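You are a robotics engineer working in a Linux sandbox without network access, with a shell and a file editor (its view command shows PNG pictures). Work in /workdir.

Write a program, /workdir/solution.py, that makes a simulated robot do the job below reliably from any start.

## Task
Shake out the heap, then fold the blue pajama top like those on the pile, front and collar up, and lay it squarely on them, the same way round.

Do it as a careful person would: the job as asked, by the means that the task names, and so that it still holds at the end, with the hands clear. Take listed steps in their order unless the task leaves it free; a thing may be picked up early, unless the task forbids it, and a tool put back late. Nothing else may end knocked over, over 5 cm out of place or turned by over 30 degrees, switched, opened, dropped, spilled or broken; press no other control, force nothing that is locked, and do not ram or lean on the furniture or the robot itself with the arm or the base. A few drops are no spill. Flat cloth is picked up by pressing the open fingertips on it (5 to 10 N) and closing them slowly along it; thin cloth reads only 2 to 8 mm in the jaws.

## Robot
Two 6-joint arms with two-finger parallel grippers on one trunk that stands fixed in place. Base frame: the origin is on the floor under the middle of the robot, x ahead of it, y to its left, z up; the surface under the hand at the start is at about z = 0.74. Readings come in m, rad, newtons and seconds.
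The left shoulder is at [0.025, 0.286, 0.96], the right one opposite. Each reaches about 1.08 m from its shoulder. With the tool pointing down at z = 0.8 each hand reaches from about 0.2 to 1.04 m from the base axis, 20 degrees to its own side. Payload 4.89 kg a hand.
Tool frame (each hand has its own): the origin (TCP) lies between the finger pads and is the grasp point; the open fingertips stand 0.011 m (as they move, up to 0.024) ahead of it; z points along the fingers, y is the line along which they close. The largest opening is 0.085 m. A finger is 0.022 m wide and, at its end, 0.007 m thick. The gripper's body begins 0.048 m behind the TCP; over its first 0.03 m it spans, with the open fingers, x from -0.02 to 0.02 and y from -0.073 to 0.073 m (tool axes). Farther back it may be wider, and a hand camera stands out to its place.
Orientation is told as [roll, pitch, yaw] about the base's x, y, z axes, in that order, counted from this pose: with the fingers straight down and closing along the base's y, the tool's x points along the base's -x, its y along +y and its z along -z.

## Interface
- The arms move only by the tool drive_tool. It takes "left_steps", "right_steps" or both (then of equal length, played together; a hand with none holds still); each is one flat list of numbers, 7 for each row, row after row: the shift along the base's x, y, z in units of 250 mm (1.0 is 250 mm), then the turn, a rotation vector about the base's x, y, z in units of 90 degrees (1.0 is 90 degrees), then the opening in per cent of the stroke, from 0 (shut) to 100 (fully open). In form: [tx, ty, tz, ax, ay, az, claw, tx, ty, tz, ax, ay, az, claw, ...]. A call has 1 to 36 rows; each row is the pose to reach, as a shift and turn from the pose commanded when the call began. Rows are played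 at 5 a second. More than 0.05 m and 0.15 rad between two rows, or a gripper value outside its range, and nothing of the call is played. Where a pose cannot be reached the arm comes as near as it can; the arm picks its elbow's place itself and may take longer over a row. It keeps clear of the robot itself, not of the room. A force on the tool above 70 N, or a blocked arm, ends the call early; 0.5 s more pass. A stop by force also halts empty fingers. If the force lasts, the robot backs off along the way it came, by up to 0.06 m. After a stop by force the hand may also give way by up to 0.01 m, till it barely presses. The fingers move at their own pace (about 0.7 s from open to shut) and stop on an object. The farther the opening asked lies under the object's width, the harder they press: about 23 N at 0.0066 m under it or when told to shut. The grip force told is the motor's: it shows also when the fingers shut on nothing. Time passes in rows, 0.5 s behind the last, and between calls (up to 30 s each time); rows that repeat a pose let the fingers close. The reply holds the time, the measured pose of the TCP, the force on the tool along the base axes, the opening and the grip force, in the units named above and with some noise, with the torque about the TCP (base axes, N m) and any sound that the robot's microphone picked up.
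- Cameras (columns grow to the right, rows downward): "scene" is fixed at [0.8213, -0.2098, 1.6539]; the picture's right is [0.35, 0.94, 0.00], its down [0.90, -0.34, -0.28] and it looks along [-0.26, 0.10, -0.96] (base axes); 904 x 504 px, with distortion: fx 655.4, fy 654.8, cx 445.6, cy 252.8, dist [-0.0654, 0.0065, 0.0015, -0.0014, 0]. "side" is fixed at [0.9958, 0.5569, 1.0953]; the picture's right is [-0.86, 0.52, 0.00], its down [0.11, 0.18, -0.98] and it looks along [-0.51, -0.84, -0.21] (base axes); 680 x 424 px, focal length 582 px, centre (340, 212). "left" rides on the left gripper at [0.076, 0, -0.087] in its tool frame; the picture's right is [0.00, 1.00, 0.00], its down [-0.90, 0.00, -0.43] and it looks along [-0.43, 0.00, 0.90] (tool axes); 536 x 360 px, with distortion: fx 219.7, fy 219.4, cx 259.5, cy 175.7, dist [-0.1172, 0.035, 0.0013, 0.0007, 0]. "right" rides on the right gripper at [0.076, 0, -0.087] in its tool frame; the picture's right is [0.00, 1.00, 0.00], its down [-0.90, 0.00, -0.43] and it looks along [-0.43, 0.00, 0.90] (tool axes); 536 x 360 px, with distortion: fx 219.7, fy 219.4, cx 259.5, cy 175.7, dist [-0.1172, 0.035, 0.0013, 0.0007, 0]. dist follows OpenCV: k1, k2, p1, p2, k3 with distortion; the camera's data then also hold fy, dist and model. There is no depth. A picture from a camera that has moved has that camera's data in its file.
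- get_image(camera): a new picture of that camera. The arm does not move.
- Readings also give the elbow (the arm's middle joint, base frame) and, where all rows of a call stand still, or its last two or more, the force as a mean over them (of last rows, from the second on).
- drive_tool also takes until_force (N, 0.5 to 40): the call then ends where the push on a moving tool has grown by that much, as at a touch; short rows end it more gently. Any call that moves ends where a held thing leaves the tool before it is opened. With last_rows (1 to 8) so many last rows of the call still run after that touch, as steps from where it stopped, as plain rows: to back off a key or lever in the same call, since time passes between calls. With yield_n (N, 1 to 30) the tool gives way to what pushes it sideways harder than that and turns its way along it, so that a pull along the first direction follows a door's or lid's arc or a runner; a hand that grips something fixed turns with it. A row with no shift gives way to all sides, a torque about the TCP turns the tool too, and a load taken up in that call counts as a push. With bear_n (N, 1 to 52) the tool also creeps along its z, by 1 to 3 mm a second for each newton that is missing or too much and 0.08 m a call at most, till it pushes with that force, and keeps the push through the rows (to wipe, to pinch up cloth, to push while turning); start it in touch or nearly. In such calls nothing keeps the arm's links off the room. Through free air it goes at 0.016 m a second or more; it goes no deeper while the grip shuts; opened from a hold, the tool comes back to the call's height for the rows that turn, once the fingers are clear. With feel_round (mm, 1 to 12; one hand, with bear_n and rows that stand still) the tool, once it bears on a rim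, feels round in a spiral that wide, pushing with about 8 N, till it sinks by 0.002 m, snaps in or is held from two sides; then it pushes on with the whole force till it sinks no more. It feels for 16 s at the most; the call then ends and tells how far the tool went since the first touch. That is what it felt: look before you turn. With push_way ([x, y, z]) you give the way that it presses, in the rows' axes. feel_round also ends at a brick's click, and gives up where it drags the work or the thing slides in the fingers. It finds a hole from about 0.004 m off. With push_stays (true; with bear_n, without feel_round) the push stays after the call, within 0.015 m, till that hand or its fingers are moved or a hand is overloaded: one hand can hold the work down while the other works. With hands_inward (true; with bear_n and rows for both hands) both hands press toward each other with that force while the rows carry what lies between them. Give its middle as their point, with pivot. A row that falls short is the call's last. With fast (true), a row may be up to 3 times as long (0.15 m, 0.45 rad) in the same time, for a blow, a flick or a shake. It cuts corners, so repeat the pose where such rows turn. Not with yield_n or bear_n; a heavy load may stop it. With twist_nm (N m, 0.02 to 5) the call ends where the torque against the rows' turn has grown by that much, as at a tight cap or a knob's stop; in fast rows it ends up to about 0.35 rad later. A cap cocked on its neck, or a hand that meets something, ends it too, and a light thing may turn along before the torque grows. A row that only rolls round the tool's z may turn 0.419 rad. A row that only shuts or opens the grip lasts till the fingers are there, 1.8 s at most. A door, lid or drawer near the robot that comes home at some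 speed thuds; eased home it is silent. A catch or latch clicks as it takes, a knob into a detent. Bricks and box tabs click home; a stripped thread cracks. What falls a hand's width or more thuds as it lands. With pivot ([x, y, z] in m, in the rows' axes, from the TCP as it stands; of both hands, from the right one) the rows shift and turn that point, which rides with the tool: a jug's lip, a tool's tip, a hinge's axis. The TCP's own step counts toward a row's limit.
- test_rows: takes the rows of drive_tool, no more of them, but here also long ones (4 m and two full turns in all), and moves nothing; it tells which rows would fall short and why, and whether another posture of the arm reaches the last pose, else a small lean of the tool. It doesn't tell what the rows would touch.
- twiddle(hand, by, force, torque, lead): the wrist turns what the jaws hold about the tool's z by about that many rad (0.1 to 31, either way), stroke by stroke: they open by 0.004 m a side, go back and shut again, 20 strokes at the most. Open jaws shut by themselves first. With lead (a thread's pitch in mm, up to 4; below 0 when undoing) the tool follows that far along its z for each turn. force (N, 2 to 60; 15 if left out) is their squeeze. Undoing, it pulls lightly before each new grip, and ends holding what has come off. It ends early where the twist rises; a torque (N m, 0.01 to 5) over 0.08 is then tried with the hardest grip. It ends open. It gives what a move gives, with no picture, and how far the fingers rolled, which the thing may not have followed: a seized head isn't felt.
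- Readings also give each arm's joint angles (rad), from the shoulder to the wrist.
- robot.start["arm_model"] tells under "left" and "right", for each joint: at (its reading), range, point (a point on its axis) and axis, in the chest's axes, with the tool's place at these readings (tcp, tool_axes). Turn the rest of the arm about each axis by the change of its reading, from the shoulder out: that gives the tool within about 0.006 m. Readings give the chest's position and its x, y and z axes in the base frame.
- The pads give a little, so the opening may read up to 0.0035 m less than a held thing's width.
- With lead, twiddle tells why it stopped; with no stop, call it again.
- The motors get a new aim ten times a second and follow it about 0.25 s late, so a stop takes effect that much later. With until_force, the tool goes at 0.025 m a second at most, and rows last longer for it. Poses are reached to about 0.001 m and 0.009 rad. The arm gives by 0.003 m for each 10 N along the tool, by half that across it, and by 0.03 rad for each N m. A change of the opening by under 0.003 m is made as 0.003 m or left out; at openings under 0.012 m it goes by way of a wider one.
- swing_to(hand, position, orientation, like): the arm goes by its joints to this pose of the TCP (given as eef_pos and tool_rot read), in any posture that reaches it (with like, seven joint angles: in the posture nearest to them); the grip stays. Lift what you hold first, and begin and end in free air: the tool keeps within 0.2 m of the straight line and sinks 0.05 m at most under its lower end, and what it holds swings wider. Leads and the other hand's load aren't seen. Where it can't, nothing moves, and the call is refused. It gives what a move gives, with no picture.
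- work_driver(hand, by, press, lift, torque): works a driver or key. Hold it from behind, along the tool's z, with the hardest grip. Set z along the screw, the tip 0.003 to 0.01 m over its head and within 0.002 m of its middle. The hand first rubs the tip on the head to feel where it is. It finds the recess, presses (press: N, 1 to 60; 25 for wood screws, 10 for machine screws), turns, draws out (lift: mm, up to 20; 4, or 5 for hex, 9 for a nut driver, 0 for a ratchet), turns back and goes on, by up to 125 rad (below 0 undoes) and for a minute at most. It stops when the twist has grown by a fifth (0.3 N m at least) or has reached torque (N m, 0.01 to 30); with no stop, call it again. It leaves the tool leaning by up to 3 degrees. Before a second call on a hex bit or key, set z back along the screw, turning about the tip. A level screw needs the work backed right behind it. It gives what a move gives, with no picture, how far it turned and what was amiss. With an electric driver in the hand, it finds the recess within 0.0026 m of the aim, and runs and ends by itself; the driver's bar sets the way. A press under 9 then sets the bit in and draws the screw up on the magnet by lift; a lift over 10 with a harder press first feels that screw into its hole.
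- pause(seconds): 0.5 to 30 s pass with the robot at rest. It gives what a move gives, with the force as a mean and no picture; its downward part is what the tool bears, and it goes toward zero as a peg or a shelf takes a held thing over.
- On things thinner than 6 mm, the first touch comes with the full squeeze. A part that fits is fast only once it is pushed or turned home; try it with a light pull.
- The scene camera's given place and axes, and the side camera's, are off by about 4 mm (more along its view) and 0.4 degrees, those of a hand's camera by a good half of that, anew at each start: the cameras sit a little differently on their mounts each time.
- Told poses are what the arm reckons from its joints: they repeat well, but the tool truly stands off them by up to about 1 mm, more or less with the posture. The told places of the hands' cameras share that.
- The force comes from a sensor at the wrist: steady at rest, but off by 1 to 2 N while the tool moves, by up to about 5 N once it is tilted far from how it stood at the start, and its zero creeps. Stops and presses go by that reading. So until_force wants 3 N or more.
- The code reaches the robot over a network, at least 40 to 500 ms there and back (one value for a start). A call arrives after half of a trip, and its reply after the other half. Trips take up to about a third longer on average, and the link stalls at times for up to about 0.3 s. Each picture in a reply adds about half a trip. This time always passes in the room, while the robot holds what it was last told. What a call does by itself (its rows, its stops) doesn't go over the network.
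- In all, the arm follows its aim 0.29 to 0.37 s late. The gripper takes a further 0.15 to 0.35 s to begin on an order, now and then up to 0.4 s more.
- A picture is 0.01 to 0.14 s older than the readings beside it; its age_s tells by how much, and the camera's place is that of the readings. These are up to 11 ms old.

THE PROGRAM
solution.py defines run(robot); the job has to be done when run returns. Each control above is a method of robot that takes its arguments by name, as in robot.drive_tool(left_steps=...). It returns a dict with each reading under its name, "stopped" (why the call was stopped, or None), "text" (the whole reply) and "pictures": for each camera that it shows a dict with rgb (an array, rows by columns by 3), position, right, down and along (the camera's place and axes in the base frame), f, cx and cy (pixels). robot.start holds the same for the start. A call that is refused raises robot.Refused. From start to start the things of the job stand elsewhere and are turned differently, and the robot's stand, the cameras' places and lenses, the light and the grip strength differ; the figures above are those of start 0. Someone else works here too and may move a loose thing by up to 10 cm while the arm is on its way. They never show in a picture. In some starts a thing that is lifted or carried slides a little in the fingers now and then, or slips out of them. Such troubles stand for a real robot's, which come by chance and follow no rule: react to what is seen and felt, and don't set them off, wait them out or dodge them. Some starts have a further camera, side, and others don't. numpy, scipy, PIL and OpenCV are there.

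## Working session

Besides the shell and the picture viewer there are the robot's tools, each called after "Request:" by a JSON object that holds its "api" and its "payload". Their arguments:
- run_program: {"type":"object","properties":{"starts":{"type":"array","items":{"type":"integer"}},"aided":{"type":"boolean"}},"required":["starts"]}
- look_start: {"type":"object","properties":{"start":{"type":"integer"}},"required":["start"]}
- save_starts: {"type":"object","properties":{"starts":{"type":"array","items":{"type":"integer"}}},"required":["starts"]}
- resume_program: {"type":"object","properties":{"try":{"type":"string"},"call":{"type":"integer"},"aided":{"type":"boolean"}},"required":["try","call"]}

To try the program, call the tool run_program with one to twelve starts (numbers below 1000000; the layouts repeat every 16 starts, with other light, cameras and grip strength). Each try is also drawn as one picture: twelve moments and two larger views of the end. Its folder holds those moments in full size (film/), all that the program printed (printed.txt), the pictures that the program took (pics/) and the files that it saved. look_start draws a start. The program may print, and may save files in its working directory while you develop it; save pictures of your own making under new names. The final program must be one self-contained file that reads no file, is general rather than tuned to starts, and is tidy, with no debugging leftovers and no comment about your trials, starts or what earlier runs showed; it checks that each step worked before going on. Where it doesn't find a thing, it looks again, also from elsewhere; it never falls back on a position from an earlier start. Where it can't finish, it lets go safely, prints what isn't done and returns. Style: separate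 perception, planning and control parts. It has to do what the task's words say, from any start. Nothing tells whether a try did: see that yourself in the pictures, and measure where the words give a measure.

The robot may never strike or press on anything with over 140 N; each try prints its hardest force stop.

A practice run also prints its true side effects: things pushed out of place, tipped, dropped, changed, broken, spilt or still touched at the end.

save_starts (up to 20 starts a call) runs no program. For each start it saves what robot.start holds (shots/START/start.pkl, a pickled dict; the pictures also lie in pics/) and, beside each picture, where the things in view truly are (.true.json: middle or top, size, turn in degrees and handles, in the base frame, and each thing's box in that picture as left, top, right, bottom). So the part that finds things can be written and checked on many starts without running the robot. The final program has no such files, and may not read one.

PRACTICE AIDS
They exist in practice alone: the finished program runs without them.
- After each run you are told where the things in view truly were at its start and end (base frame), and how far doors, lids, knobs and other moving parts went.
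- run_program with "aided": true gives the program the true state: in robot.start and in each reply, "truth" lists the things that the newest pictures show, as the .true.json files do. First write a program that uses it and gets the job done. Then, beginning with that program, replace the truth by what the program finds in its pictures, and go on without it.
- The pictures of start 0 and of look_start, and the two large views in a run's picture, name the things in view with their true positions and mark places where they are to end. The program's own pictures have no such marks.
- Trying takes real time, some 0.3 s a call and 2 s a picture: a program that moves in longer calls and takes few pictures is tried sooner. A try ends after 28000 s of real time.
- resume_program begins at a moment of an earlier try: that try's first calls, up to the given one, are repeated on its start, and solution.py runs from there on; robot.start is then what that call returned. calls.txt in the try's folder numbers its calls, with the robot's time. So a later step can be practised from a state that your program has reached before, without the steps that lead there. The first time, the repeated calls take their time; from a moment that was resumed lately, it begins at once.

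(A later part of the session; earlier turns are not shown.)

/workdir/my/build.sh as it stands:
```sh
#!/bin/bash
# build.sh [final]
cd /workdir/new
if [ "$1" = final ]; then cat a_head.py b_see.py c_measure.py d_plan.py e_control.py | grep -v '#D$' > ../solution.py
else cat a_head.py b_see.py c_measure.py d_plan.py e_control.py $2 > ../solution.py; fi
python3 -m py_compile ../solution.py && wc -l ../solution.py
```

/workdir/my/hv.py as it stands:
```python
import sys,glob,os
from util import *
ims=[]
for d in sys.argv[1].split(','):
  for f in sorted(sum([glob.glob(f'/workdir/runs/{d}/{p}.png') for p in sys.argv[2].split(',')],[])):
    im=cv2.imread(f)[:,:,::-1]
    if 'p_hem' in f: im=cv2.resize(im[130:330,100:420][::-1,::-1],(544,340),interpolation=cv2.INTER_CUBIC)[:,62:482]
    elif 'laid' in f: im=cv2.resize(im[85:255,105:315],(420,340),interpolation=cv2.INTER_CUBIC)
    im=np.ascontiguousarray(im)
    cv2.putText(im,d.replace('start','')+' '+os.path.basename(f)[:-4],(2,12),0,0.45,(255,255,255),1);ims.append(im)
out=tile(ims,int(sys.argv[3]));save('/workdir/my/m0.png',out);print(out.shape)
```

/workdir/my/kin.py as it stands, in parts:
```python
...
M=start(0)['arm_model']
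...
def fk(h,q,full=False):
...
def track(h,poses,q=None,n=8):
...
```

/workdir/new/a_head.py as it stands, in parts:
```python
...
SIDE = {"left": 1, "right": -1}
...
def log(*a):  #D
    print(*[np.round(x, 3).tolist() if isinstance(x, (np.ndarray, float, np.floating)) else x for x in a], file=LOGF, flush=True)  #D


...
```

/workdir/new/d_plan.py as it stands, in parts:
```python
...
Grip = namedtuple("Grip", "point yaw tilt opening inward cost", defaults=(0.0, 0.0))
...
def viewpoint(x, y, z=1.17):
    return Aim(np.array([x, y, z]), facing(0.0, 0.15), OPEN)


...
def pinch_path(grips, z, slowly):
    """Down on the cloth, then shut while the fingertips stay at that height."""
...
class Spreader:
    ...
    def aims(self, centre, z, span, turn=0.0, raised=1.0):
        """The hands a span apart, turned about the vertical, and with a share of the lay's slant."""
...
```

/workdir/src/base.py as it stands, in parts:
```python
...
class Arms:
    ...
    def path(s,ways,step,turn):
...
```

```bash
cd /workdir; cut -c1-420 runs/019_start35/log.txt
```

```text
ok {'stopped': None, 'text': 'every row is in reach', 'every row is in reach': '', 'truth': [{'name': 'blue pajama top', 'centre': [0.74, -0.108, 0.772], 'corners': [[0.832, -0.055, 0.748], [0.703, -0.005, 0.797], [0.647, -0.159, 0.749], [0.844, -0.201, 0.744]], 'top_z': 0.834, 'own_corners': [[0.677, -0.097, 0.741], [0.751, -0.111, 0.741], [0.821, -0.197, 0.741], [0.688, -0.174, 0.741]], 'lies_open': 0.18, 'neck': [
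36 {'stopped': None, 'text': 'every row is in reach', 'every row is in reach': '', 'truth': [{'name': 'blue pajama top', 'centre': [0.74, -0.108, 0.772], 'corners': [[0.832, -0.055, 0.748], [0.703, -0.005, 0.797], [0.647, -0.159, 0.749], [0.844, -0.201, 0.744]], 'top_z': 0.834, 'own_corners': [[0.677, -0.097, 0.741], [0.751, -0.111, 0.741], [0.821, -0.197, 0.741], [0.688, -0.174, 0.741]], 'lies_open': 0.18, 'neck': [
far {'stopped': None, 'text': 'left hand would fall short: row 1 (row 1: joint 3 at its end (1 is at the shoulder); short by 0.403 m and 0.0 rad; no clear posture reaches the last pose from here)', 'left hand would fall short': 'row 1 (row 1: joint 3 at its end (1 is at the shoulder); short by 0.403 m and 0.0 rad; no clear posture reaches the last pose from here)', 'truth': [{'name': 'blue pajama top', 'centre': [0.7
fold dz 0.00 roll -0.35 dy -0.02 {'stopped': None, 'text': 'every row is in reach', 'every row is in reach': '', 'truth': [{'name': 'blue pajama top', 'centre': [0.74, -0.108, 0.772], 'corners': [[0.832, -0.055, 0.748], [0.703, -0.005, 0.797], [0.647, -0.159, 0.749], [0.844, -0.201, 0.744]], 'top_z': 0.834, 'own_corners': [[0.677, -0.097, 0.741], [0.751, -0.111, 0.741], [0.821, -0.197, 0.741], [0.688, -0.174, 0.741]]
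fold dz 0.00 roll -0.35 dy 0.00 {'stopped': None, 'text': 'every row is in reach', 'every row is in reach': '', 'truth': [{'name': 'blue pajama top', 'centre': [0.74, -0.108, 0.772], 'corners': [[0.832, -0.055, 0.748], [0.703, -0.005, 0.797], [0.647, -0.159, 0.749], [0.844, -0.201, 0.744]], 'top_z': 0.834, 'own_corners': [[0.677, -0.097, 0.741], [0.751, -0.111, 0.741], [0.821, -0.197, 0.741], [0.688, -0.174, 0.741]],
fold dz 0.00 roll -0.35 dy 0.02 {'stopped': None, 'text': 'every row is in reach', 'every row is in reach': '', 'truth': [{'name': 'blue pajama top', 'centre': [0.74, -0.108, 0.772], 'corners': [[0.832, -0.055, 0.748], [0.703, -0.005, 0.797], [0.647, -0.159, 0.749], [0.844, -0.201, 0.744]], 'top_z': 0.834, 'own_corners': [[0.677, -0.097, 0.741], [0.751, -0.111, 0.741], [0.821, -0.197, 0.741], [0.688, -0.174, 0.741]],
fold dz 0.00 roll -0.35 dy 0.04 {'stopped': None, 'text': 'every row is in reach', 'every row is in reach': '', 'truth': [{'name': 'blue pajama top', 'centre': [0.74, -0.108, 0.772], 'corners': [[0.832, -0.055, 0.748], [0.703, -0.005, 0.797], [0.647, -0.159, 0.749], [0.844, -0.201, 0.744]], 'top_z': 0.834, 'own_corners': [[0.677, -0.097, 0.741], [0.751, -0.111, 0.741], [0.821, -0.197, 0.741], [0.688, -0.174, 0.741]],
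fold dz 0.00 roll -0.35 dy 0.06 {'stopped': None, 'text': 'left hand would fall short: row 2 (row 2: the arm would meet the other arm; short by 0.004 m and 0.0 rad; another posture of the arm reaches the last pose)', 'left hand would fall short': 'row 2 (row 2: the arm would meet the other arm; short by 0.004 m and 0.0 rad; another posture of the arm reaches the last pose)', 'truth': [{'name': 'blue pajama top', 'cen
fold dz 0.00 roll -0.35 dy 0.08 {'stopped': None, 'text': 'right hand would fall short: row 2 (row 2: the arm would meet the other arm; short by 0.011 m and 0.0 rad; no clear posture reaches the last pose from here; it does with the tool turned by [0.349, -0.367, 0.122] rad about the base axes)', 'right hand would fall short': 'row 2 (row 2: the arm would meet the other arm; short by 0.011 m and 0.0 rad; no clear pos
fold dz 0.00 roll -0.35 dy 0.10 {'stopped': None, 'text': 'right hand would fall short: row 2 (row 2: the arm would meet the other arm; short by 0.021 m and 0.0 rad; no clear posture reaches the last pose from here; it does with the tool turned by [0.349, -0.367, 0.122] rad about the base axes)', 'right hand would fall short': 'row 2 (row 2: the arm would meet the other arm; short by 0.021 m and 0.0 rad; no clear pos
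fold dz 0.00 roll -0.35 dy 0.12 {'stopped': None, 'text': 'left hand would fall short: row 2 (row 2: the arm would meet the other arm; short by 0.012 m and 0.0 rad; another posture of the arm reaches the last pose)\nright hand would fall short: row 2 (row 2: the arm would meet the other arm; short by 0.025 m and 0.0 rad; no clear posture reaches the last pose from here; it does with the tool turned by [0.349, -0.367,
fold dz 0.00 roll -0.20 dy -0.02 {'stopped': None, 'text': 'every row is in reach', 'every row is in reach': '', 'truth': [{'name': 'blue pajama top', 'centre': [0.74, -0.108, 0.772], 'corners': [[0.832, -0.055, 0.748], [0.703, -0.005, 0.797], [0.647, -0.159, 0.749], [0.844, -0.201, 0.744]], 'top_z': 0.834, 'own_corners': [[0.677, -0.097, 0.741], [0.751, -0.111, 0.741], [0.821, -0.197, 0.741], [0.688, -0.174, 0.741]]
fold dz 0.00 roll -0.20 dy 0.00 {'stopped': None, 'text': 'every row is in reach', 'every row is in reach': '', 'truth': [{'name': 'blue pajama top', 'centre': [0.74, -0.108, 0.772], 'corners': [[0.832, -0.055, 0.748], [0.703, -0.005, 0.797], [0.647, -0.159, 0.749], [0.844, -0.201, 0.744]], 'top_z': 0.834, 'own_corners': [[0.677, -0.097, 0.741], [0.751, -0.111, 0.741], [0.821, -0.197, 0.741], [0.688, -0.174, 0.741]],
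fold dz 0.00 roll -0.20 dy 0.02 {'stopped': None, 'text': 'every row is in reach', 'every row is in reach': '', 'truth': [{'name': 'blue pajama top', 'centre': [0.74, -0.108, 0.772], 'corners': [[0.832, -0.055, 0.748], [0.703, -0.005, 0.797], [0.647, -0.159, 0.749], [0.844, -0.201, 0.744]], 'top_z': 0.834, 'own_corners': [[0.677, -0.097, 0.741], [0.751, -0.111, 0.741], [0.821, -0.197, 0.741], [0.688, -0.174, 0.741]],
fold dz 0.00 roll -0.20 dy 0.04 {'stopped': None, 'text': 'every row is in reach', 'every row is in reach': '', 'truth': [{'name': 'blue pajama top', 'centre': [0.74, -0.108, 0.772], 'corners': [[0.832, -0.055, 0.748], [0.703, -0.005, 0.797], [0.647, -0.159, 0.749], [0.844, -0.201, 0.744]], 'top_z': 0.834, 'own_corners': [[0.677, -0.097, 0.741], [0.751, -0.111, 0.741], [0.821, -0.197, 0.741], [0.688, -0.174, 0.741]],
fold dz 0.00 roll -0.20 dy 0.06 {'stopped': None, 'text': 'every row is in reach', 'every row is in reach': '', 'truth': [{'name': 'blue pajama top', 'centre': [0.74, -0.108, 0.772], 'corners': [[0.832, -0.055, 0.748], [0.703, -0.005, 0.797], [0.647, -0.159, 0.749], [0.844, -0.201, 0.744]], 'top_z': 0.834, 'own_corners': [[0.677, -0.097, 0.741], [0.751, -0.111, 0.741], [0.821, -0.197, 0.741], [0.688, -0.174, 0.741]],
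fold dz 0.00 roll -0.20 dy 0.08 {'stopped': None, 'text': 'every row is in reach', 'every row is in reach': '', 'truth': [{'name': 'blue pajama top', 'centre': [0.74, -0.108, 0.772], 'corners': [[0.832, -0.055, 0.748], [0.703, -0.005, 0.797], [0.647, -0.159, 0.749], [0.844, -0.201, 0.744]], 'top_z': 0.834, 'own_corners': [[0.677, -0.097, 0.741], [0.751, -0.111, 0.741], [0.821, -0.197, 0.741], [0.688, -0.174, 0.741]],
fold dz 0.00 roll -0.20 dy 0.10 {'stopped': None, 'text': 'every row is in reach', 'every row is in reach': '', 'truth': [{'name': 'blue pajama top', 'centre': [0.74, -0.108, 0.772], 'corners': [[0.832, -0.055, 0.748], [0.703, -0.005, 0.797], [0.647, -0.159, 0.749], [0.844, -0.201, 0.744]], 'top_z': 0.834, 'own_corners': [[0.677, -0.097, 0.741], [0.751, -0.111, 0.741], [0.821, -0.197, 0.741], [0.688, -0.174, 0.741]],
fold dz 0.00 roll -0.20 dy 0.12 {'stopped': None, 'text': 'every row is in reach', 'every row is in reach': '', 'truth': [{'name': 'blue pajama top', 'centre': [0.74, -0.108, 0.772], 'corners': [[0.832, -0.055, 0.748], [0.703, -0.005, 0.797], [0.647, -0.159, 0.749], [0.844, -0.201, 0.744]], 'top_z': 0.834, 'own_corners': [[0.677, -0.097, 0.741], [0.751, -0.111, 0.741], [0.821, -0.197, 0.741], [0.688, -0.174, 0.741]],
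fold dz 0.00 roll 0.00 dy -0.02 {'stopped': None, 'text': 'every row is in reach', 'every row is in reach': '', 'truth': [{'name': 'blue pajama top', 'centre': [0.74, -0.108, 0.772], 'corners': [[0.832, -0.055, 0.748], [0.703, -0.005, 0.797], [0.647, -0.159, 0.749], [0.844, -0.201, 0.744]], 'top_z': 0.834, 'own_corners': [[0.677, -0.097, 0.741], [0.751, -0.111, 0.741], [0.821, -0.197, 0.741], [0.688, -0.174, 0.741]],
fold dz 0.00 roll 0.00 dy 0.00 {'stopped': None, 'text': 'every row is in reach', 'every row is in reach': '', 'truth': [{'name': 'blue pajama top', 'centre': [0.74, -0.108, 0.772], 'corners': [[0.832, -0.055, 0.748], [0.703, -0.005, 0.797], [0.647, -0.159, 0.749], [0.844, -0.201, 0.744]], 'top_z': 0.834, 'own_corners': [[0.677, -0.097, 0.741], [0.751, -0.111, 0.741], [0.821, -0.197, 0.741], [0.688, -0.174, 0.741]], 
fold dz 0.00 roll 0.00 dy 0.02 {'stopped': None, 'text': 'every row is in reach', 'every row is in reach': '', 'truth': [{'name': 'blue pajama top', 'centre': [0.74, -0.108, 0.772], 'corners': [[0.832, -0.055, 0.748], [0.703, -0.005, 0.797], [0.647, -0.159, 0.749], [0.844, -0.201, 0.744]], 'top_z': 0.834, 'own_corners': [[0.677, -0.097, 0.741], [0.751, -0.111, 0.741], [0.821, -0.197, 0.741], [0.688, -0.174, 0.741]], 
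fold dz 0.00 roll 0.00 dy 0.04 {'stopped': None, 'text': 'every row is in reach', 'every row is in reach': '', 'truth': [{'name': 'blue pajama top', 'centre': [0.74, -0.108, 0.772], 'corners': [[0.832, -0.055, 0.748], [0.703, -0.005, 0.797], [0.647, -0.159, 0.749], [0.844, -0.201, 0.744]], 'top_z': 0.834, 'own_corners': [[0.677, -0.097, 0.741], [0.751, -0.111, 0.741], [0.821, -0.197, 0.741], [0.688, -0.174, 0.741]], 
fold dz 0.00 roll 0.00 dy 0.06 {'stopped': None, 'text': 'every row is in reach', 'every row is in reach': '', 'truth': [{'name': 'blue pajama top', 'centre': [0.74, -0.108, 0.772], 'corners': [[0.832, -0.055, 0.748], [0.703, -0.005, 0.797], [0.647, -0.159, 0.749], [0.844, -0.201, 0.744]], 'top_z': 0.834, 'own_corners': [[0.677, -0.097, 0.741], [0.751, -0.111, 0.741], [0.821, -0.197, 0.741], [0.688, -0.174, 0.741]], 
fold dz 0.00 roll 0.00 dy 0.08 {'stopped': None, 'text': 'every row is in reach', 'every row is in reach': '', 'truth': [{'name': 'blue pajama top', 'centre': [0.74, -0.108, 0.772], 'corners': [[0.832, -0.055, 0.748], [0.703, -0.005, 0.797], [0.647, -0.159, 0.749], [0.844, -0.201, 0.744]], 'top_z': 0.834, 'own_corners': [[0.677, -0.097, 0.741], [0.751, -0.111, 0.741], [0.821, -0.197, 0.741], [0.688, -0.174, 0.741]], 
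fold dz 0.00 roll 0.00 dy 0.10 {'stopped': None, 'text': 'every row is in reach', 'every row is in reach': '', 'truth': [{'name': 'blue pajama top', 'centre': [0.74, -0.108, 0.772], 'corners': [[0.832, -0.055, 0.748], [0.703, -0.005, 0.797], [0.647, -0.159, 0.749], [0.844, -0.201, 0.744]], 'top_z': 0.834, 'own_corners': [[0.677, -0.097, 0.741], [0.751, -0.111, 0.741], [0.821, -0.197, 0.741], [0.688, -0.174, 0.741]], 
fold dz 0.00 roll 0.00 dy 0.12 {'stopped': None, 'text': 'every row is in reach', 'every row is in reach': '', 'truth': [{'name': 'blue pajama top', 'centre': [0.74, -0.108, 0.772], 'corners': [[0.832, -0.055, 0.748], [0.703, -0.005, 0.797], [0.647, -0.159, 0.749], [0.844, -0.201, 0.744]], 'top_z': 0.834, 'own_corners': [[0.677, -0.097, 0.741], [0.751, -0.111, 0.741], [0.821, -0.197, 0.741], [0.688, -0.174, 0.741]], 
fold dz 0.05 roll -0.35 dy -0.02 {'stopped': None, 'text': 'every row is in reach', 'every row is in reach': '', 'truth': [{'name': 'blue pajama top', 'centre': [0.74, -0.108, 0.772], 'corners': [[0.832, -0.055, 0.748], [0.703, -0.005, 0.797], [0.647, -0.159, 0.749], [0.844, -0.201, 0.744]], 'top_z': 0.834, 'own_corners': [[0.677, -0.097, 0.741], [0.751, -0.111, 0.741], [0.821, -0.197, 0.741], [0.688, -0.174, 0.741]]
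fold dz 0.05 roll -0.35 dy 0.00 {'stopped': None, 'text': 'every row is in reach', 'every row is in reach': '', 'truth': [{'name': 'blue pajama top', 'centre': [0.74, -0.108, 0.772], 'corners': [[0.832, -0.055, 0.748], [0.703, -0.005, 0.797], [0.647, -0.159, 0.749], [0.844, -0.201, 0.744]], 'top_z': 0.834, 'own_corners': [[0.677, -0.097, 0.741], [0.751, -0.111, 0.741], [0.821, -0.197, 0.741], [0.688, -0.174, 0.741]],
fold dz 0.05 roll -0.35 dy 0.02 {'stopped': None, 'text': 'every row is in reach', 'every row is in reach': '', 'truth': [{'name': 'blue pajama top', 'centre': [0.74, -0.108, 0.772], 'corners': [[0.832, -0.055, 0.748], [0.703, -0.005, 0.797], [0.647, -0.159, 0.749], [0.844, -0.201, 0.744]], 'top_z': 0.834, 'own_corners': [[0.677, -0.097, 0.741], [0.751, -0.111, 0.741], [0.821, -0.197, 0.741], [0.688, -0.174, 0.741]],
fold dz 0.05 roll -0.35 dy 0.04 {'stopped': None, 'text': 'right hand would fall short: row 2 (row 2: the arm would meet the other arm; short by 0.01 m and 0.0 rad; no clear posture reaches the last pose from here; it does with the tool turned by [-0.017, -0.489, 0.175] rad about the base axes)', 'right hand would fall short': 'row 2 (row 2: the arm would meet the other arm; short by 0.01 m and 0.0 rad; no clear post
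fold dz 0.05 roll -0.35 dy 0.06 {'stopped': None, 'text': 'right hand would fall short: row 2 (row 2: the arm would meet the other arm; short by 0.019 m and 0.0 rad; no clear posture reaches the last pose from here; it does with the tool turned by [-0.017, -0.489, 0.175] rad about the base axes)', 'right hand would fall short': 'row 2 (row 2: the arm would meet the other arm; short by 0.019 m and 0.0 rad; no clear po
fold dz 0.05 roll -0.35 dy 0.08 {'stopped': None, 'text': 'right hand would fall short: row 2 (row 2: the arm would meet the other arm; short by 0.027 m and 0.0 rad; no clear posture reaches the last pose from here; it does with the tool turned by [-0.017, -0.489, 0.175] rad about the base axes)', 'right hand would fall short': 'row 2 (row 2: the arm would meet the other arm; short by 0.027 m and 0.0 rad; no clear po
fold dz 0.05 roll -0.35 dy 0.10 {'stopped': None, 'text': 'right hand would fall short: row 2 (row 2: the arm would meet the other arm; short by 0.036 m and 0.0 rad; no clear posture reaches the last pose from here; it does with the tool turned by [-0.017, -0.489, 0.175] rad about the base axes)', 'right hand would fall short': 'row 2 (row 2: the arm would meet the other arm; short by 0.036 m and 0.0 rad; no clear po
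fold dz 0.05 roll -0.35 dy 0.12 {'stopped': None, 'text': 'right hand would fall short: row 2 (row 2: the arm would meet the other arm; short by 0.047 m and 0.0 rad; no clear posture reaches the last pose from here; it does with the tool turned by [-0.017, -0.489, 0.175] rad about the base axes)', 'right hand would fall short': 'row 2 (row 2: the arm would meet the other arm; short by 0.047 m and 0.0 rad; no clear po
fold dz 0.05 roll -0.20 dy -0.02 {'stopped': None, 'text': 'every row is in reach', 'every row is in reach': '', 'truth': [{'name': 'blue pajama top', 'centre': [0.74, -0.108, 0.772], 'corners': [[0.832, -0.055, 0.748], [0.703, -0.005, 0.797], [0.647, -0.159, 0.749], [0.844, -0.201, 0.744]], 'top_z': 0.834, 'own_corners': [[0.677, -0.097, 0.741], [0.751, -0.111, 0.741], [0.821, -0.197, 0.741], [0.688, -0.174, 0.741]]
fold dz 0.05 roll -0.20 dy 0.00 {'stopped': None, 'text': 'every row is in reach', 'every row is in reach': '', 'truth': [{'name': 'blue pajama top', 'centre': [0.74, -0.108, 0.772], 'corners': [[0.832, -0.055, 0.748], [0.703, -0.005, 0.797], [0.647, -0.159, 0.749], [0.844, -0.201, 0.744]], 'top_z': 0.834, 'own_corners': [[0.677, -0.097, 0.741], [0.751, -0.111, 0.741], [0.821, -0.197, 0.741], [0.688, -0.174, 0.741]],
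fold dz 0.05 roll -0.20 dy 0.02 {'stopped': None, 'text': 'every row is in reach', 'every row is in reach': '', 'truth': [{'name': 'blue pajama top', 'centre': [0.74, -0.108, 0.772], 'corners': [[0.832, -0.055, 0.748], [0.703, -0.005, 0.797], [0.647, -0.159, 0.749], [0.844, -0.201, 0.744]], 'top_z': 0.834, 'own_corners': [[0.677, -0.097, 0.741], [0.751, -0.111, 0.741], [0.821, -0.197, 0.741], [0.688, -0.174, 0.741]],
fold dz 0.05 roll -0.20 dy 0.04 {'stopped': None, 'text': 'every row is in reach', 'every row is in reach': '', 'truth': [{'name': 'blue pajama top', 'centre': [0.74, -0.108, 0.772], 'corners': [[0.832, -0.055, 0.748], [0.703, -0.005, 0.797], [0.647, -0.159, 0.749], [0.844, -0.201, 0.744]], 'top_z': 0.834, 'own_corners': [[0.677, -0.097, 0.741], [0.751, -0.111, 0.741], [0.821, -0.197, 0.741], [0.688, -0.174, 0.741]],
fold dz 0.05 roll -0.20 dy 0.06 {'stopped': None, 'text': 'every row is in reach', 'every row is in reach': '', 'truth': [{'name': 'blue pajama top', 'centre': [0.74, -0.108, 0.772], 'corners': [[0.832, -0.055, 0.748], [0.703, -0.005, 0.797], [0.647, -0.159, 0.749], [0.844, -0.201, 0.744]], 'top_z': 0.834, 'own_corners': [[0.677, -0.097, 0.741], [0.751, -0.111, 0.741], [0.821, -0.197, 0.741], [0.688, -0.174, 0.741]],
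fold dz 0.05 roll -0.20 dy 0.08 {'stopped': None, 'text': 'every row is in reach', 'every row is in reach': '', 'truth': [{'name': 'blue pajama top', 'centre': [0.74, -0.108, 0.772], 'corners': [[0.832, -0.055, 0.748], [0.703, -0.005, 0.797], [0.647, -0.159, 0.749], [0.844, -0.201, 0.744]], 'top_z': 0.834, 'own_corners': [[0.677, -0.097, 0.741], [0.751, -0.111, 0.741], [0.821, -0.197, 0.741], [0.688, -0.174, 0.741]],
fold dz 0.05 roll -0.20 dy 0.10 {'stopped': None, 'text': 'right hand would fall short: row 2 (row 2: the arm would meet the other arm; short by 0.005 m and 0.0 rad; no clear posture reaches the last pose from here; it does with the tool turned by [-0.017, -0.506, 0.105] rad about the base axes)', 'right hand would fall short': 'row 2 (row 2: the arm would meet the other arm; short by 0.005 m and 0.0 rad; no clear po
fold dz 0.05 roll -0.20 dy 0.12 {'stopped': None, 'text': 'right hand would fall short: row 2 (row 2: the arm would meet the other arm; short by 0.013 m and 0.0 rad; no clear posture reaches the last pose from here; it does with the tool turned by [-0.017, -0.506, 0.105] rad about the base axes)', 'right hand would fall short': 'row 2 (row 2: the arm would meet the other arm; short by 0.013 m and 0.0 rad; no clear po
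fold dz 0.05 roll 0.00 dy -0.02 {'stopped': None, 'text': 'every row is in reach', 'every row is in reach': '', 'truth': [{'name': 'blue pajama top', 'centre': [0.74, -0.108, 0.772], 'corners': [[0.832, -0.055, 0.748], [0.703, -0.005, 0.797], [0.647, -0.159, 0.749], [0.844, -0.201, 0.744]], 'top_z': 0.834, 'own_corners': [[0.677, -0.097, 0.741], [0.751, -0.111, 0.741], [0.821, -0.197, 0.741], [0.688, -0.174, 0.741]],
fold dz 0.05 roll 0.00 dy 0.00 {'stopped': None, 'text': 'every row is in reach', 'every row is in reach': '', 'truth': [{'name': 'blue pajama top', 'centre': [0.74, -0.108, 0.772], 'corners': [[0.832, -0.055, 0.748], [0.703, -0.005, 0.797], [0.647, -0.159, 0.749], [0.844, -0.201, 0.744]], 'top_z': 0.834, 'own_corners': [[0.677, -0.097, 0.741], [0.751, -0.111, 0.741], [0.821, -0.197, 0.741], [0.688, -0.174, 0.741]], 
fold dz 0.05 roll 0.00 dy 0.02 {'stopped': None, 'text': 'every row is in reach', 'every row is in reach': '', 'truth': [{'name': 'blue pajama top', 'centre': [0.74, -0.108, 0.772], 'corners': [[0.832, -0.055, 0.748], [0.703, -0.005, 0.797], [0.647, -0.159, 0.749], [0.844, -0.201, 0.744]], 'top_z': 0.834, 'own_corners': [[0.677, -0.097, 0.741], [0.751, -0.111, 0.741], [0.821, -0.197, 0.741], [0.688, -0.174, 0.741]], 
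fold dz 0.05 roll 0.00 dy 0.04 {'stopped': None, 'text': 'every row is in reach', 'every row is in reach': '', 'truth': [{'name': 'blue pajama top', 'centre': [0.74, -0.108, 0.772], 'corners': [[0.832, -0.055, 0.748], [0.703, -0.005, 0.797], [0.647, -0.159, 0.749], [0.844, -0.201, 0.744]], 'top_z': 0.834, 'own_corners': [[0.677, -0.097, 0.741], [0.751, -0.111, 0.741], [0.821, -0.197, 0.741], [0.688, -0.174, 0.741]], 
fold dz 0.05 roll 0.00 dy 0.06 {'stopped': None, 'text': 'every row is in reach', 'every row is in reach': '', 'truth': [{'name': 'blue pajama top', 'centre': [0.74, -0.108, 0.772], 'corners': [[0.832, -0.055, 0.748], [0.703, -0.005, 0.797], [0.647, -0.159, 0.749], [0.844, -0.201, 0.744]], 'top_z': 0.834, 'own_corners': [[0.677, -0.097, 0.741], [0.751, -0.111, 0.741], [0.821, -0.197, 0.741], [0.688, -0.174, 0.741]], 
fold dz 0.05 roll 0.00 dy 0.08 {'stopped': None, 'text': 'every row is in reach', 'every row is in reach': '', 'truth': [{'name': 'blue pajama top', 'centre': [0.74, -0.108, 0.772], 'corners': [[0.832, -0.055, 0.748], [0.703, -0.005, 0.797], [0.647, -0.159, 0.749], [0.844, -0.201, 0.744]], 'top_z': 0.834, 'own_corners': [[0.677, -0.097, 0.741], [0.751, -0.111, 0.741], [0.821, -0.197, 0.741], [0.688, -0.174, 0.741]], 
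fold dz 0.05 roll 0.00 dy 0.10 {'stopped': None, 'text': 'every row is in reach', 'every row is in reach': '', 'truth': [{'name': 'blue pajama top', 'centre': [0.74, -0.108, 0.772], 'corners': [[0.832, -0.055, 0.748], [0.703, -0.005, 0.797], [0.647, -0.159, 0.749], [0.844, -0.201, 0.744]], 'top_z': 0.834, 'own_corners': [[0.677, -0.097, 0.741], [0.751, -0.111, 0.741], [0.821, -0.197, 0.741], [0.688, -0.174, 0.741]], 
fold dz 0.05 roll 0.00 dy 0.12 {'stopped': None, 'text': 'every row is in reach', 'every row is in reach': '', 'truth': [{'name': 'blue pajama top', 'centre': [0.74, -0.108, 0.772], 'corners': [[0.832, -0.055, 0.748], [0.703, -0.005, 0.797], [0.647, -0.159, 0.749], [0.844, -0.201, 0.744]], 'top_z': 0.834, 'own_corners': [[0.677, -0.097, 0.741], [0.751, -0.111, 0.741], [0.821, -0.197, 0.741], [0.688, -0.174, 0.741]], 
```

```bash
cd /workdir; my/build.sh; cat > my/clr.py <<'EOF'
import sys,os
sys.path.insert(0,'/workdir/my');sys.path.insert(0,'/workdir');os.makedirs('/tmp/fk',exist_ok=True);os.chdir('/tmp/fk')
import kin,numpy as np,solution as S
from scipy.spatial.transform import Rotation as Rot
E=lambda *a:Rot.from_euler('xyz',a)
def skel(h,p,r):
    q=kin.track(h,[(np.array(p),r)])[-1][0]
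    p,A,pts,ax=kin.fk(h,q,True);pts=np.vstack([pts[2:],p-0.1*A[:,2]])
    return np.vstack([np.linspace(a,b,12) for a,b in zip(pts,pts[1:])])
def clear(l,r):
    D=np.linalg.norm(skel('left',*l)[:,None]-skel('right',*r),axis=2);i=np.unravel_index(D.argmin(),D.shape)
    return round(D.min(),3),round(i[0]/12,1),round(i[1]/12,1)
if __name__=='__main__':
    print(kin.fk('left',[kin.M['left']['at'][j] for j in kin.J],True)[2].round(3))
    L=E(-0.614,-0.204,0.101)
    for dz,roll,dy in[(0,-.35,.055),(.05,-.35,.02),(.05,-.2,.09),(0,-.35,0),(.05,-.35,0),(.05,0,0),(.1,0,0),(0,-.25,0)]:
        print(dz,roll,dy,clear(([.95,.124+dy,.78+dz],L),([.55,.133+dy,.78+dz],E(roll,0,-.04))))
    print('35',clear(([0.9519,0.1391,0.8794],L),([0.5499,0.1484,0.8639],E(-.351,0,-.042))))
    for l,r in[(([0.614,-0.147],-1.255,0),([0.924,-0.139],-1.099,.35)),(([0.681,-0.176],.932,0),([1.002,-.244],-.853,.55)),(([0.642,-0.114],-1.133,0),([0.974,-.117],-.697,.55))]:
        g={'left':S.Grip(np.array(l[0]),l[1],l[2],.035),'right':S.Grip(np.array(r[0]),r[1],r[2],.035)}
        P=S.pinch_path(g,.74,False)
        out=[]
        for s in np.linspace(0,1,6):
            a=[]
            for h in S.HANDS:
                v=S.viewpoint(.61,.13*S.SIDE[h]);w=P[0].aims[h]
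                a.append((v.position+s*(w.position-v.position),Rot.from_rotvec(s*(w.rotation*v.rotation.inv()).as_rotvec())*v.rotation))
            out.append(clear(*a))
        print(out,clear(*[P[-1].aims[h][:2] for h in S.HANDS]))
EOF
python3 my/clr.py
```

```text
1386 ../solution.py
[[0.06  0.42  0.96 ]
 [0.025 0.286 0.96 ]
 [0.127 0.396 1.379]
 [0.473 0.306 1.219]
 [0.441 0.183 1.219]
 [0.538 0.158 1.119]]
0 -0.35 0.055 (np.float64(0.236), np.float64(0.2), np.float64(2.2))
0.05 -0.35 0.02 (np.float64(0.24), np.float64(0.3), np.float64(2.6))
0.05 -0.2 0.09 (np.float64(0.239), np.float64(0.4), np.float64(2.9))
0 -0.35 0 (np.float64(0.253), np.float64(0.3), np.float64(2.5))
0.05 -0.35 0 (np.float64(0.246), np.float64(0.3), np.float64(2.6))
0.05 0 0 (np.float64(0.282), np.float64(1.9), np.float64(2.9))
0.1 0 0 (np.float64(0.282), np.float64(0.4), np.float64(2.9))
0 -0.25 0 (np.float64(0.265), np.float64(0.4), np.float64(2.9))
35 (np.float64(0.238), np.float64(0.2), np.float64(2.4))
[(np.float64(0.26), np.float64(2.9), np.float64(2.9)), (np.float64(0.205), np.float64(2.9), np.float64(2.8)), (np.float64(0.157), np.float64(2.9), np.float64(2.4)), (np.float64(0.122), np.float64(2.9), np.float64(2.1)), (np.float64(0.135), np.float64(2.9), np.float64(1.9)), (np.float64(0.151), np.float64(2.8), np.float64(0.5))] (np.float64(0.164), np.float64(2.8), np.float64(0.5))
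[(np.float64(0.26), np.float64(2.9), np.float64(2.9)), (np.float64(0.214), np.float64(2.9), np.float64(2.8)), (np.float64(0.168), np.float64(2.9), np.float64(2.4)), (np.float64(0.12), np.float64(2.9), np.float64(1.9)), (np.float64(0.1), np.float64(2.9), np.float64(1.9)), (np.float64(0.142), np.float64(2.9), np.float64(1.9))] (np.float64(0.142), np.float64(2.9), np.float64(1.9))
[(np.float64(0.26), np.float64(2.9), np.float64(2.9)), (np.float64(0.207), np.float64(3.2), np.float64(2.9)), (np.float64(0.157), np.float64(2.9), np.float64(2.4)), (np.float64(0.108), np.float64(2.9), np.float64(1.9)), (np.float64(0.093), np.float64(2.9), np.float64(1.9)), (np.float64(0.128), np.float64(2.9), np.float64(0.6))] (np.float64(0.134), np.float64(2.9), np.float64(0.6))
```

```bash
cd /workdir/my; python3 hv.py 018_start32,018_start33,018_start34,018_start36,018_start37,018_start38,018_start39,018_start40,018_start41,018_start42,018_start43 'v*laid*' 4; grep -h "packet beyond" ../runs/018_start*/log.txt | cut -c1-200
```

```text
(1360, 1680, 3)
  packet beyond [-0.01, 0.002, 0.007, 0.001] sticks [0.005, 0.001, 0.003, 0.002] collar [0.115, 0.004, -0.025, 0.122] motif 32.76 fill 0.948 
  packet beyond [-0.003, -0.0, -0.001, -0.006] sticks [0.008, 0.002, 0.003, 0.005] collar [0.119, 0.008, 0.037, 0.35] motif 33.6 fill 0.95 
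  packet beyond [0.001, 0.002, 0.004, 0.004] sticks [0.005, 0.001, 0.001, 0.001] collar [0.121, 0.008, -0.001, 0.419] motif 28.48 fill 0.937 
  packet beyond [0.007, -0.001, 0.011, 0.001] sticks [0.006, 0.001, 0.004, 0.007] collar [0.122, 0.016, -0.084, 0.283] motif 27.6 fill 0.914 
  packet beyond [-0.006, 0.001, 0.0, -0.004] sticks [0.017, 0.001, 0.002, 0.003] collar [0.117, -0.004, -0.05, 0.32] motif 31.88 fill 0.956 
  packet beyond [-0.007, 0.003, -0.005, -0.001] sticks [0.005, 0.001, 0.002, 0.003] collar [0.113, -0.012, 0.079, 0.221] motif 33.44 fill 0.972 
  packet beyond [-0.006, 0.005, -0.003, 0.002] sticks [0.005, 0.001, 0.002, 0.002] collar [0.113, 0.004, 0.015, 0.366] motif 31.32 fill 0.932 
  packet beyond [-0.004, 0.001, -0.003, 0.005] sticks [0.004, 0.001, 0.001, 0.002] collar [0.118, -0.008, 0.014, 0.274] motif 32.6 fill 0.949 
  packet beyond [-0.005, 0.005, 0.003, 0.0] sticks [0.02, 0.001, 0.001, 0.007] collar [0.119, -0.0, -0.0, 0.311] motif 30.52 fill 0.957 
  packet beyond [-0.009, 0.004, -0.001, -0.002] sticks [0.005, 0.001, 0.002, 0.004] collar [0.114, 0.008, -0.002, 0.318] motif 31.36 fill 0.954 
  packet beyond [0.001, 0.001, 0.01, -0.001] sticks [0.008, 0.001, 0.002, 0.001] collar [0.125, 0.016, 0.018, 0.342] motif 31.08 fill 0.945 
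  packet beyond [-0.008, 0.004, 0.003, 0.002] sticks [0.007, 0.001, 0.003, 0.002] collar [0.118, -0.008, -0.015, 0.172] motif 33.52 fill 0.953 
  packet beyond [-0.003, 0.002, -0.002, -0.002] sticks [0.01, 0.001, 0.004, 0.002] collar [0.119, -0.0, 0.04, 0.373] motif 28.84 fill 0.963 
```

View /workdir/my/m0.png

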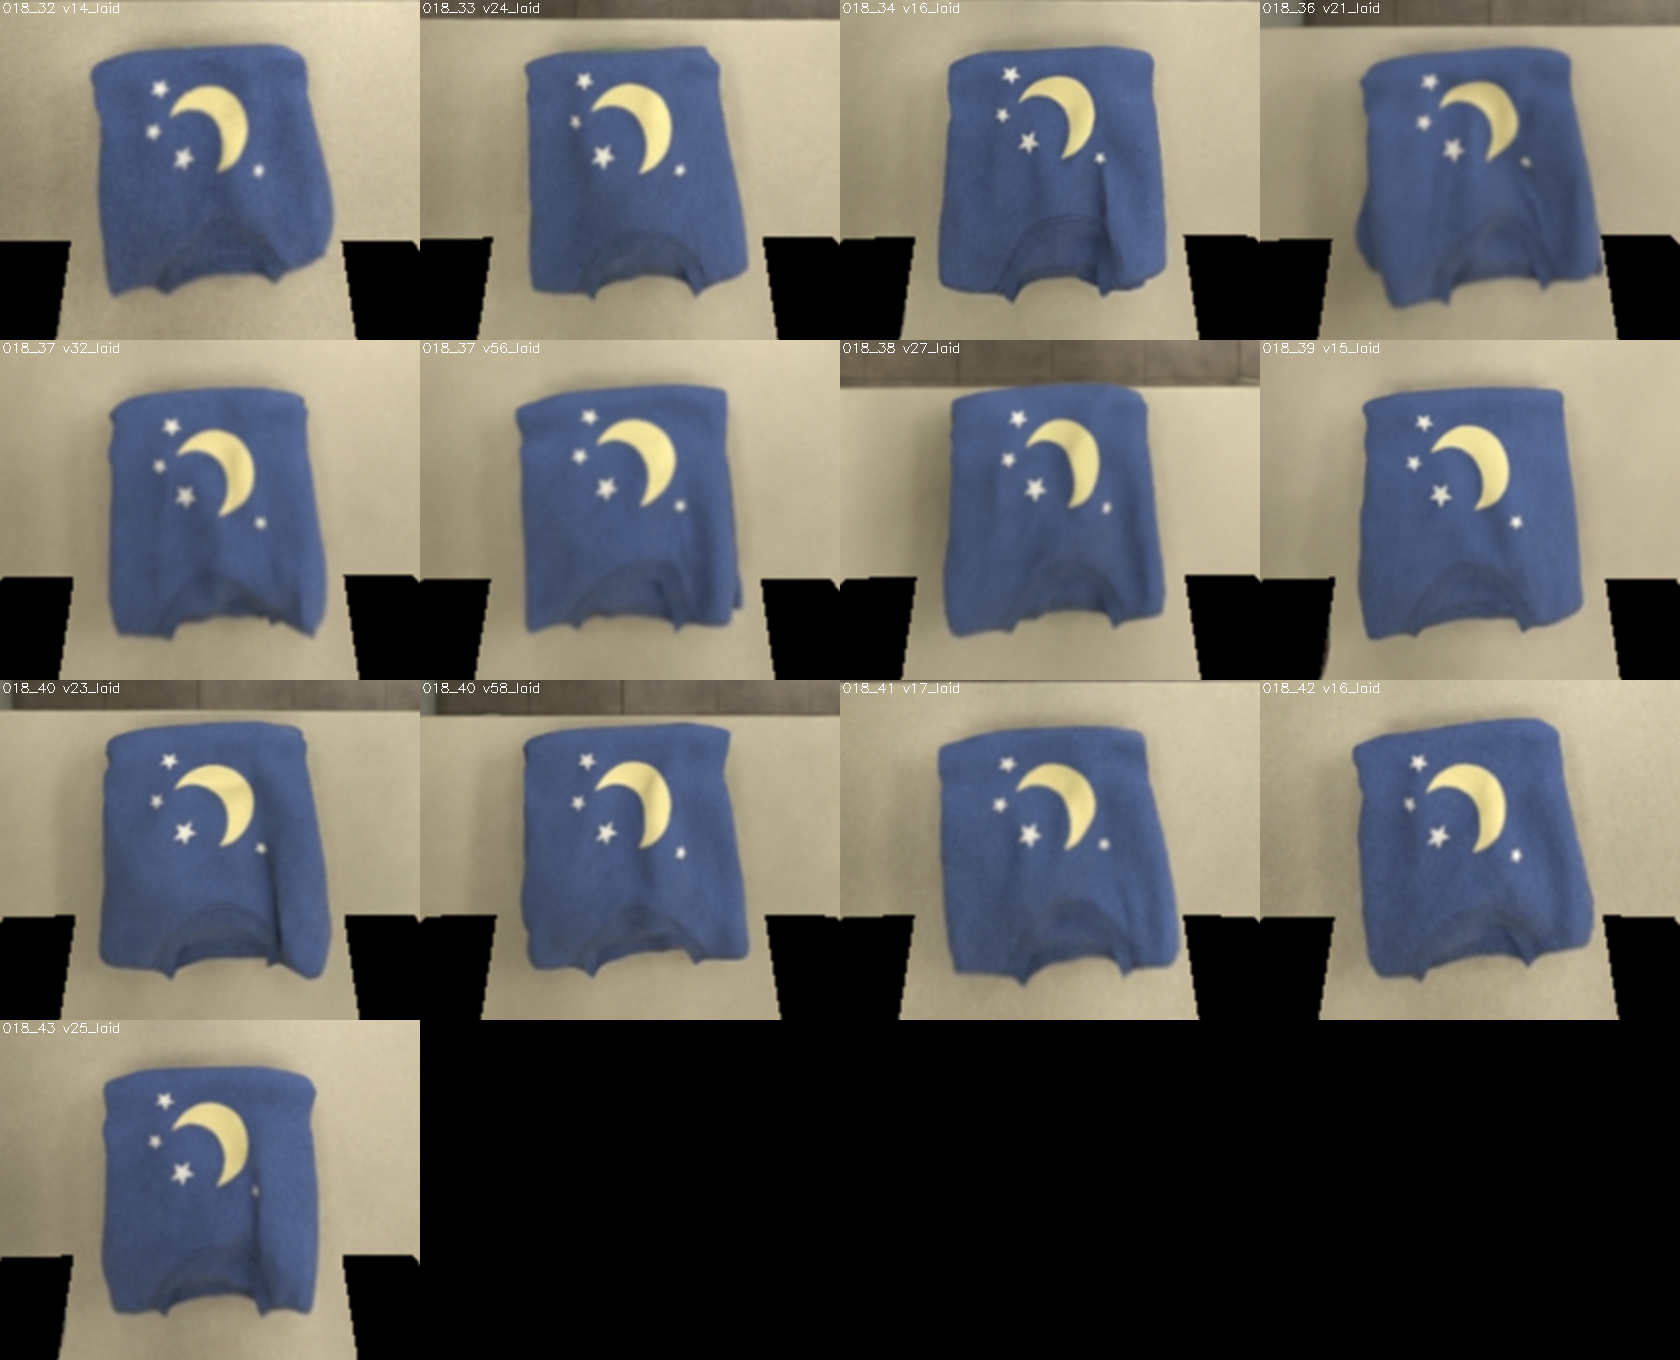

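```bash
cd /workdir/runs; python3 - <<'EOF'
import re,numpy as np,glob
for d in sorted(glob.glob('018_start*')):
    L=open(d+'/log.txt').read().split('\n');last=None
    for i,l in enumerate(L):
        if l.startswith('  strip'):
            R=np.array(eval(L[i+1].split('R',1)[1]));Lf=np.array(eval(L[i+2].split('L',1)[1]));last=(R,Lf,l)
        if l.startswith('  packet'):
            R=np.array(eval(L[i+1].split('R',1)[1]));Lf=np.array(eval(L[i+2].split('L',1)[1]))
            print(d[-2:],'strip W',(last[1]-last[0])[1::3].tolist(),re.findall(r'collar.*',last[2])[0]);print('   packet W',(Lf-R)[::2].tolist())
EOF
grep -n "strip\|laid" 018_start34/log.txt 018_start43/log.txt 018_start40/log.txt | grep " v\|:v" | cut -c1-100
```

```text
32 strip W [198, 201, 204, 204, 202, 202, 201, 202, 204, 202, 204, 208, 212, 216] collar [0.474, -0.008, -0.063, 0.155] motif 30.24 
   packet W [208, 210, 206, 213, 218, 224, 226, 224, 212]
33 strip W [193, 197, 195, 195, 195, 193, 193, 191, 189, 186, 188, 187, 187, 187] collar [0.468, -0.004, 0.018, 0.184] motif 35.4 
   packet W [185, 188, 188, 192, 198, 202, 204, 209, 211]
34 strip W [193, 197, 197, 196, 197, 195, 198, 197, 195, 195, 195, 202, 201, 199] collar [0.474, -0.004, -0.129, 0.233] motif 28.64 
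   packet W [202, 199, 201, 208, 211, 215, 218, 221, 221]
36 strip W [209, 207, 205, 201, 201, 199, 198, 195, 195, 193, 193, 195, 193, 193] collar [0.467, -0.0, -0.019, 0.126] motif 33.92 
   packet W [201, 202, 203, 208, 213, 220, 231, 236, 223]
37 strip W [192, 191, 189, 189, 189, 187, 188, 188, 185, 183, 185, 187, 188, 188] collar [0.469, -0.004, 0.016, 0.114] motif 35.04 
   packet W [188, 192, 192, 196, 202, 204, 208, 212, 210]
37 strip W [207, 203, 201, 201, 201, 199, 197, 195, 193, 190, 189, 187, 187, 185] collar [0.473, -0.0, 0.034, 0.128] motif 35.6 
   packet W [208, 199, 200, 204, 203, 206, 206, 207, 212]
38 strip W [196, 198, 194, 194, 193, 190, 187, 184, 183, 184, 184, 188, 188, 185] collar [0.462, -0.0, 0.001, 0.122] motif 26.64 
   packet W [189, 190, 194, 198, 200, 202, 210, 214, 214]
39 strip W [190, 192, 192, 190, 192, 192, 192, 192, 188, 188, 186, 190, 190, 190] collar [0.475, -0.012, -0.029, 0.137] motif 32.04 
   packet W [193, 197, 198, 204, 210, 209, 213, 216, 214]
40 strip W [191, 193, 193, 193, 193, 191, 191, 189, 189, 187, 187, 189, 189, 189] collar [0.471, -0.0, 0.021, 0.127] motif 36.52 
   packet W [193, 198, 204, 208, 212, 214, 218, 222, 223]
40 strip W [194, 198, 196, 195, 195, 195, 193, 194, 192, 190, 190, 191, 193, 191] collar [0.47, -0.004, 0.018, 0.108] motif 28.96 
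   packet W [200, 197, 200, 202, 207, 210, 219, 212, 214]
41 strip W [197, 200, 200, 199, 200, 199, 200, 199, 199, 199, 197, 200, 201, 201] collar [0.472, 0.012, -0.046, 0.133] motif 27.64 
   packet W [202, 202, 206, 212, 217, 220, 224, 224, 223]
42 strip W [203, 207, 207, 205, 203, 201, 201, 199, 199, 195, 195, 197, 199, 201] collar [0.471, -0.012, 0.046, 0.184] motif 36.88 
   packet W [203, 199, 200, 209, 213, 217, 220, 223, 221]
43 strip W [187, 181, 193, 195, 197, 197, 197, 197, 195, 191, 189, 189, 189, 187] collar [0.471, -0.004, -0.049, 0.119] motif 27.12 
   packet W [204, 201, 203, 204, 205, 207, 210, 210, 201]
018_start34/log.txt:65:v15 strip #69 t=178 cpu 5 area 0.094 
018_start34/log.txt:71:v16 laid #75 t=204 cpu 5 area 0.05 
018_start43/log.txt:123:v24 strip #116 t=314 cpu 8 area 0.09 
018_start43/log.txt:130:v25 laid #122 t=336 cpu 8 area 0.048 
018_start40/log.txt:99:v22 strip #106 t=287 cpu 8 area 0.09 
018_start40/log.txt:105:v23 laid #112 t=311 cpu 8 area 0.05 
018_start40/log.txt:297:v57 strip #303 t=858 cpu 23 area 0.091 
018_start40/log.txt:303:v58 laid #309 t=881 cpu 23 area 0.048 
```

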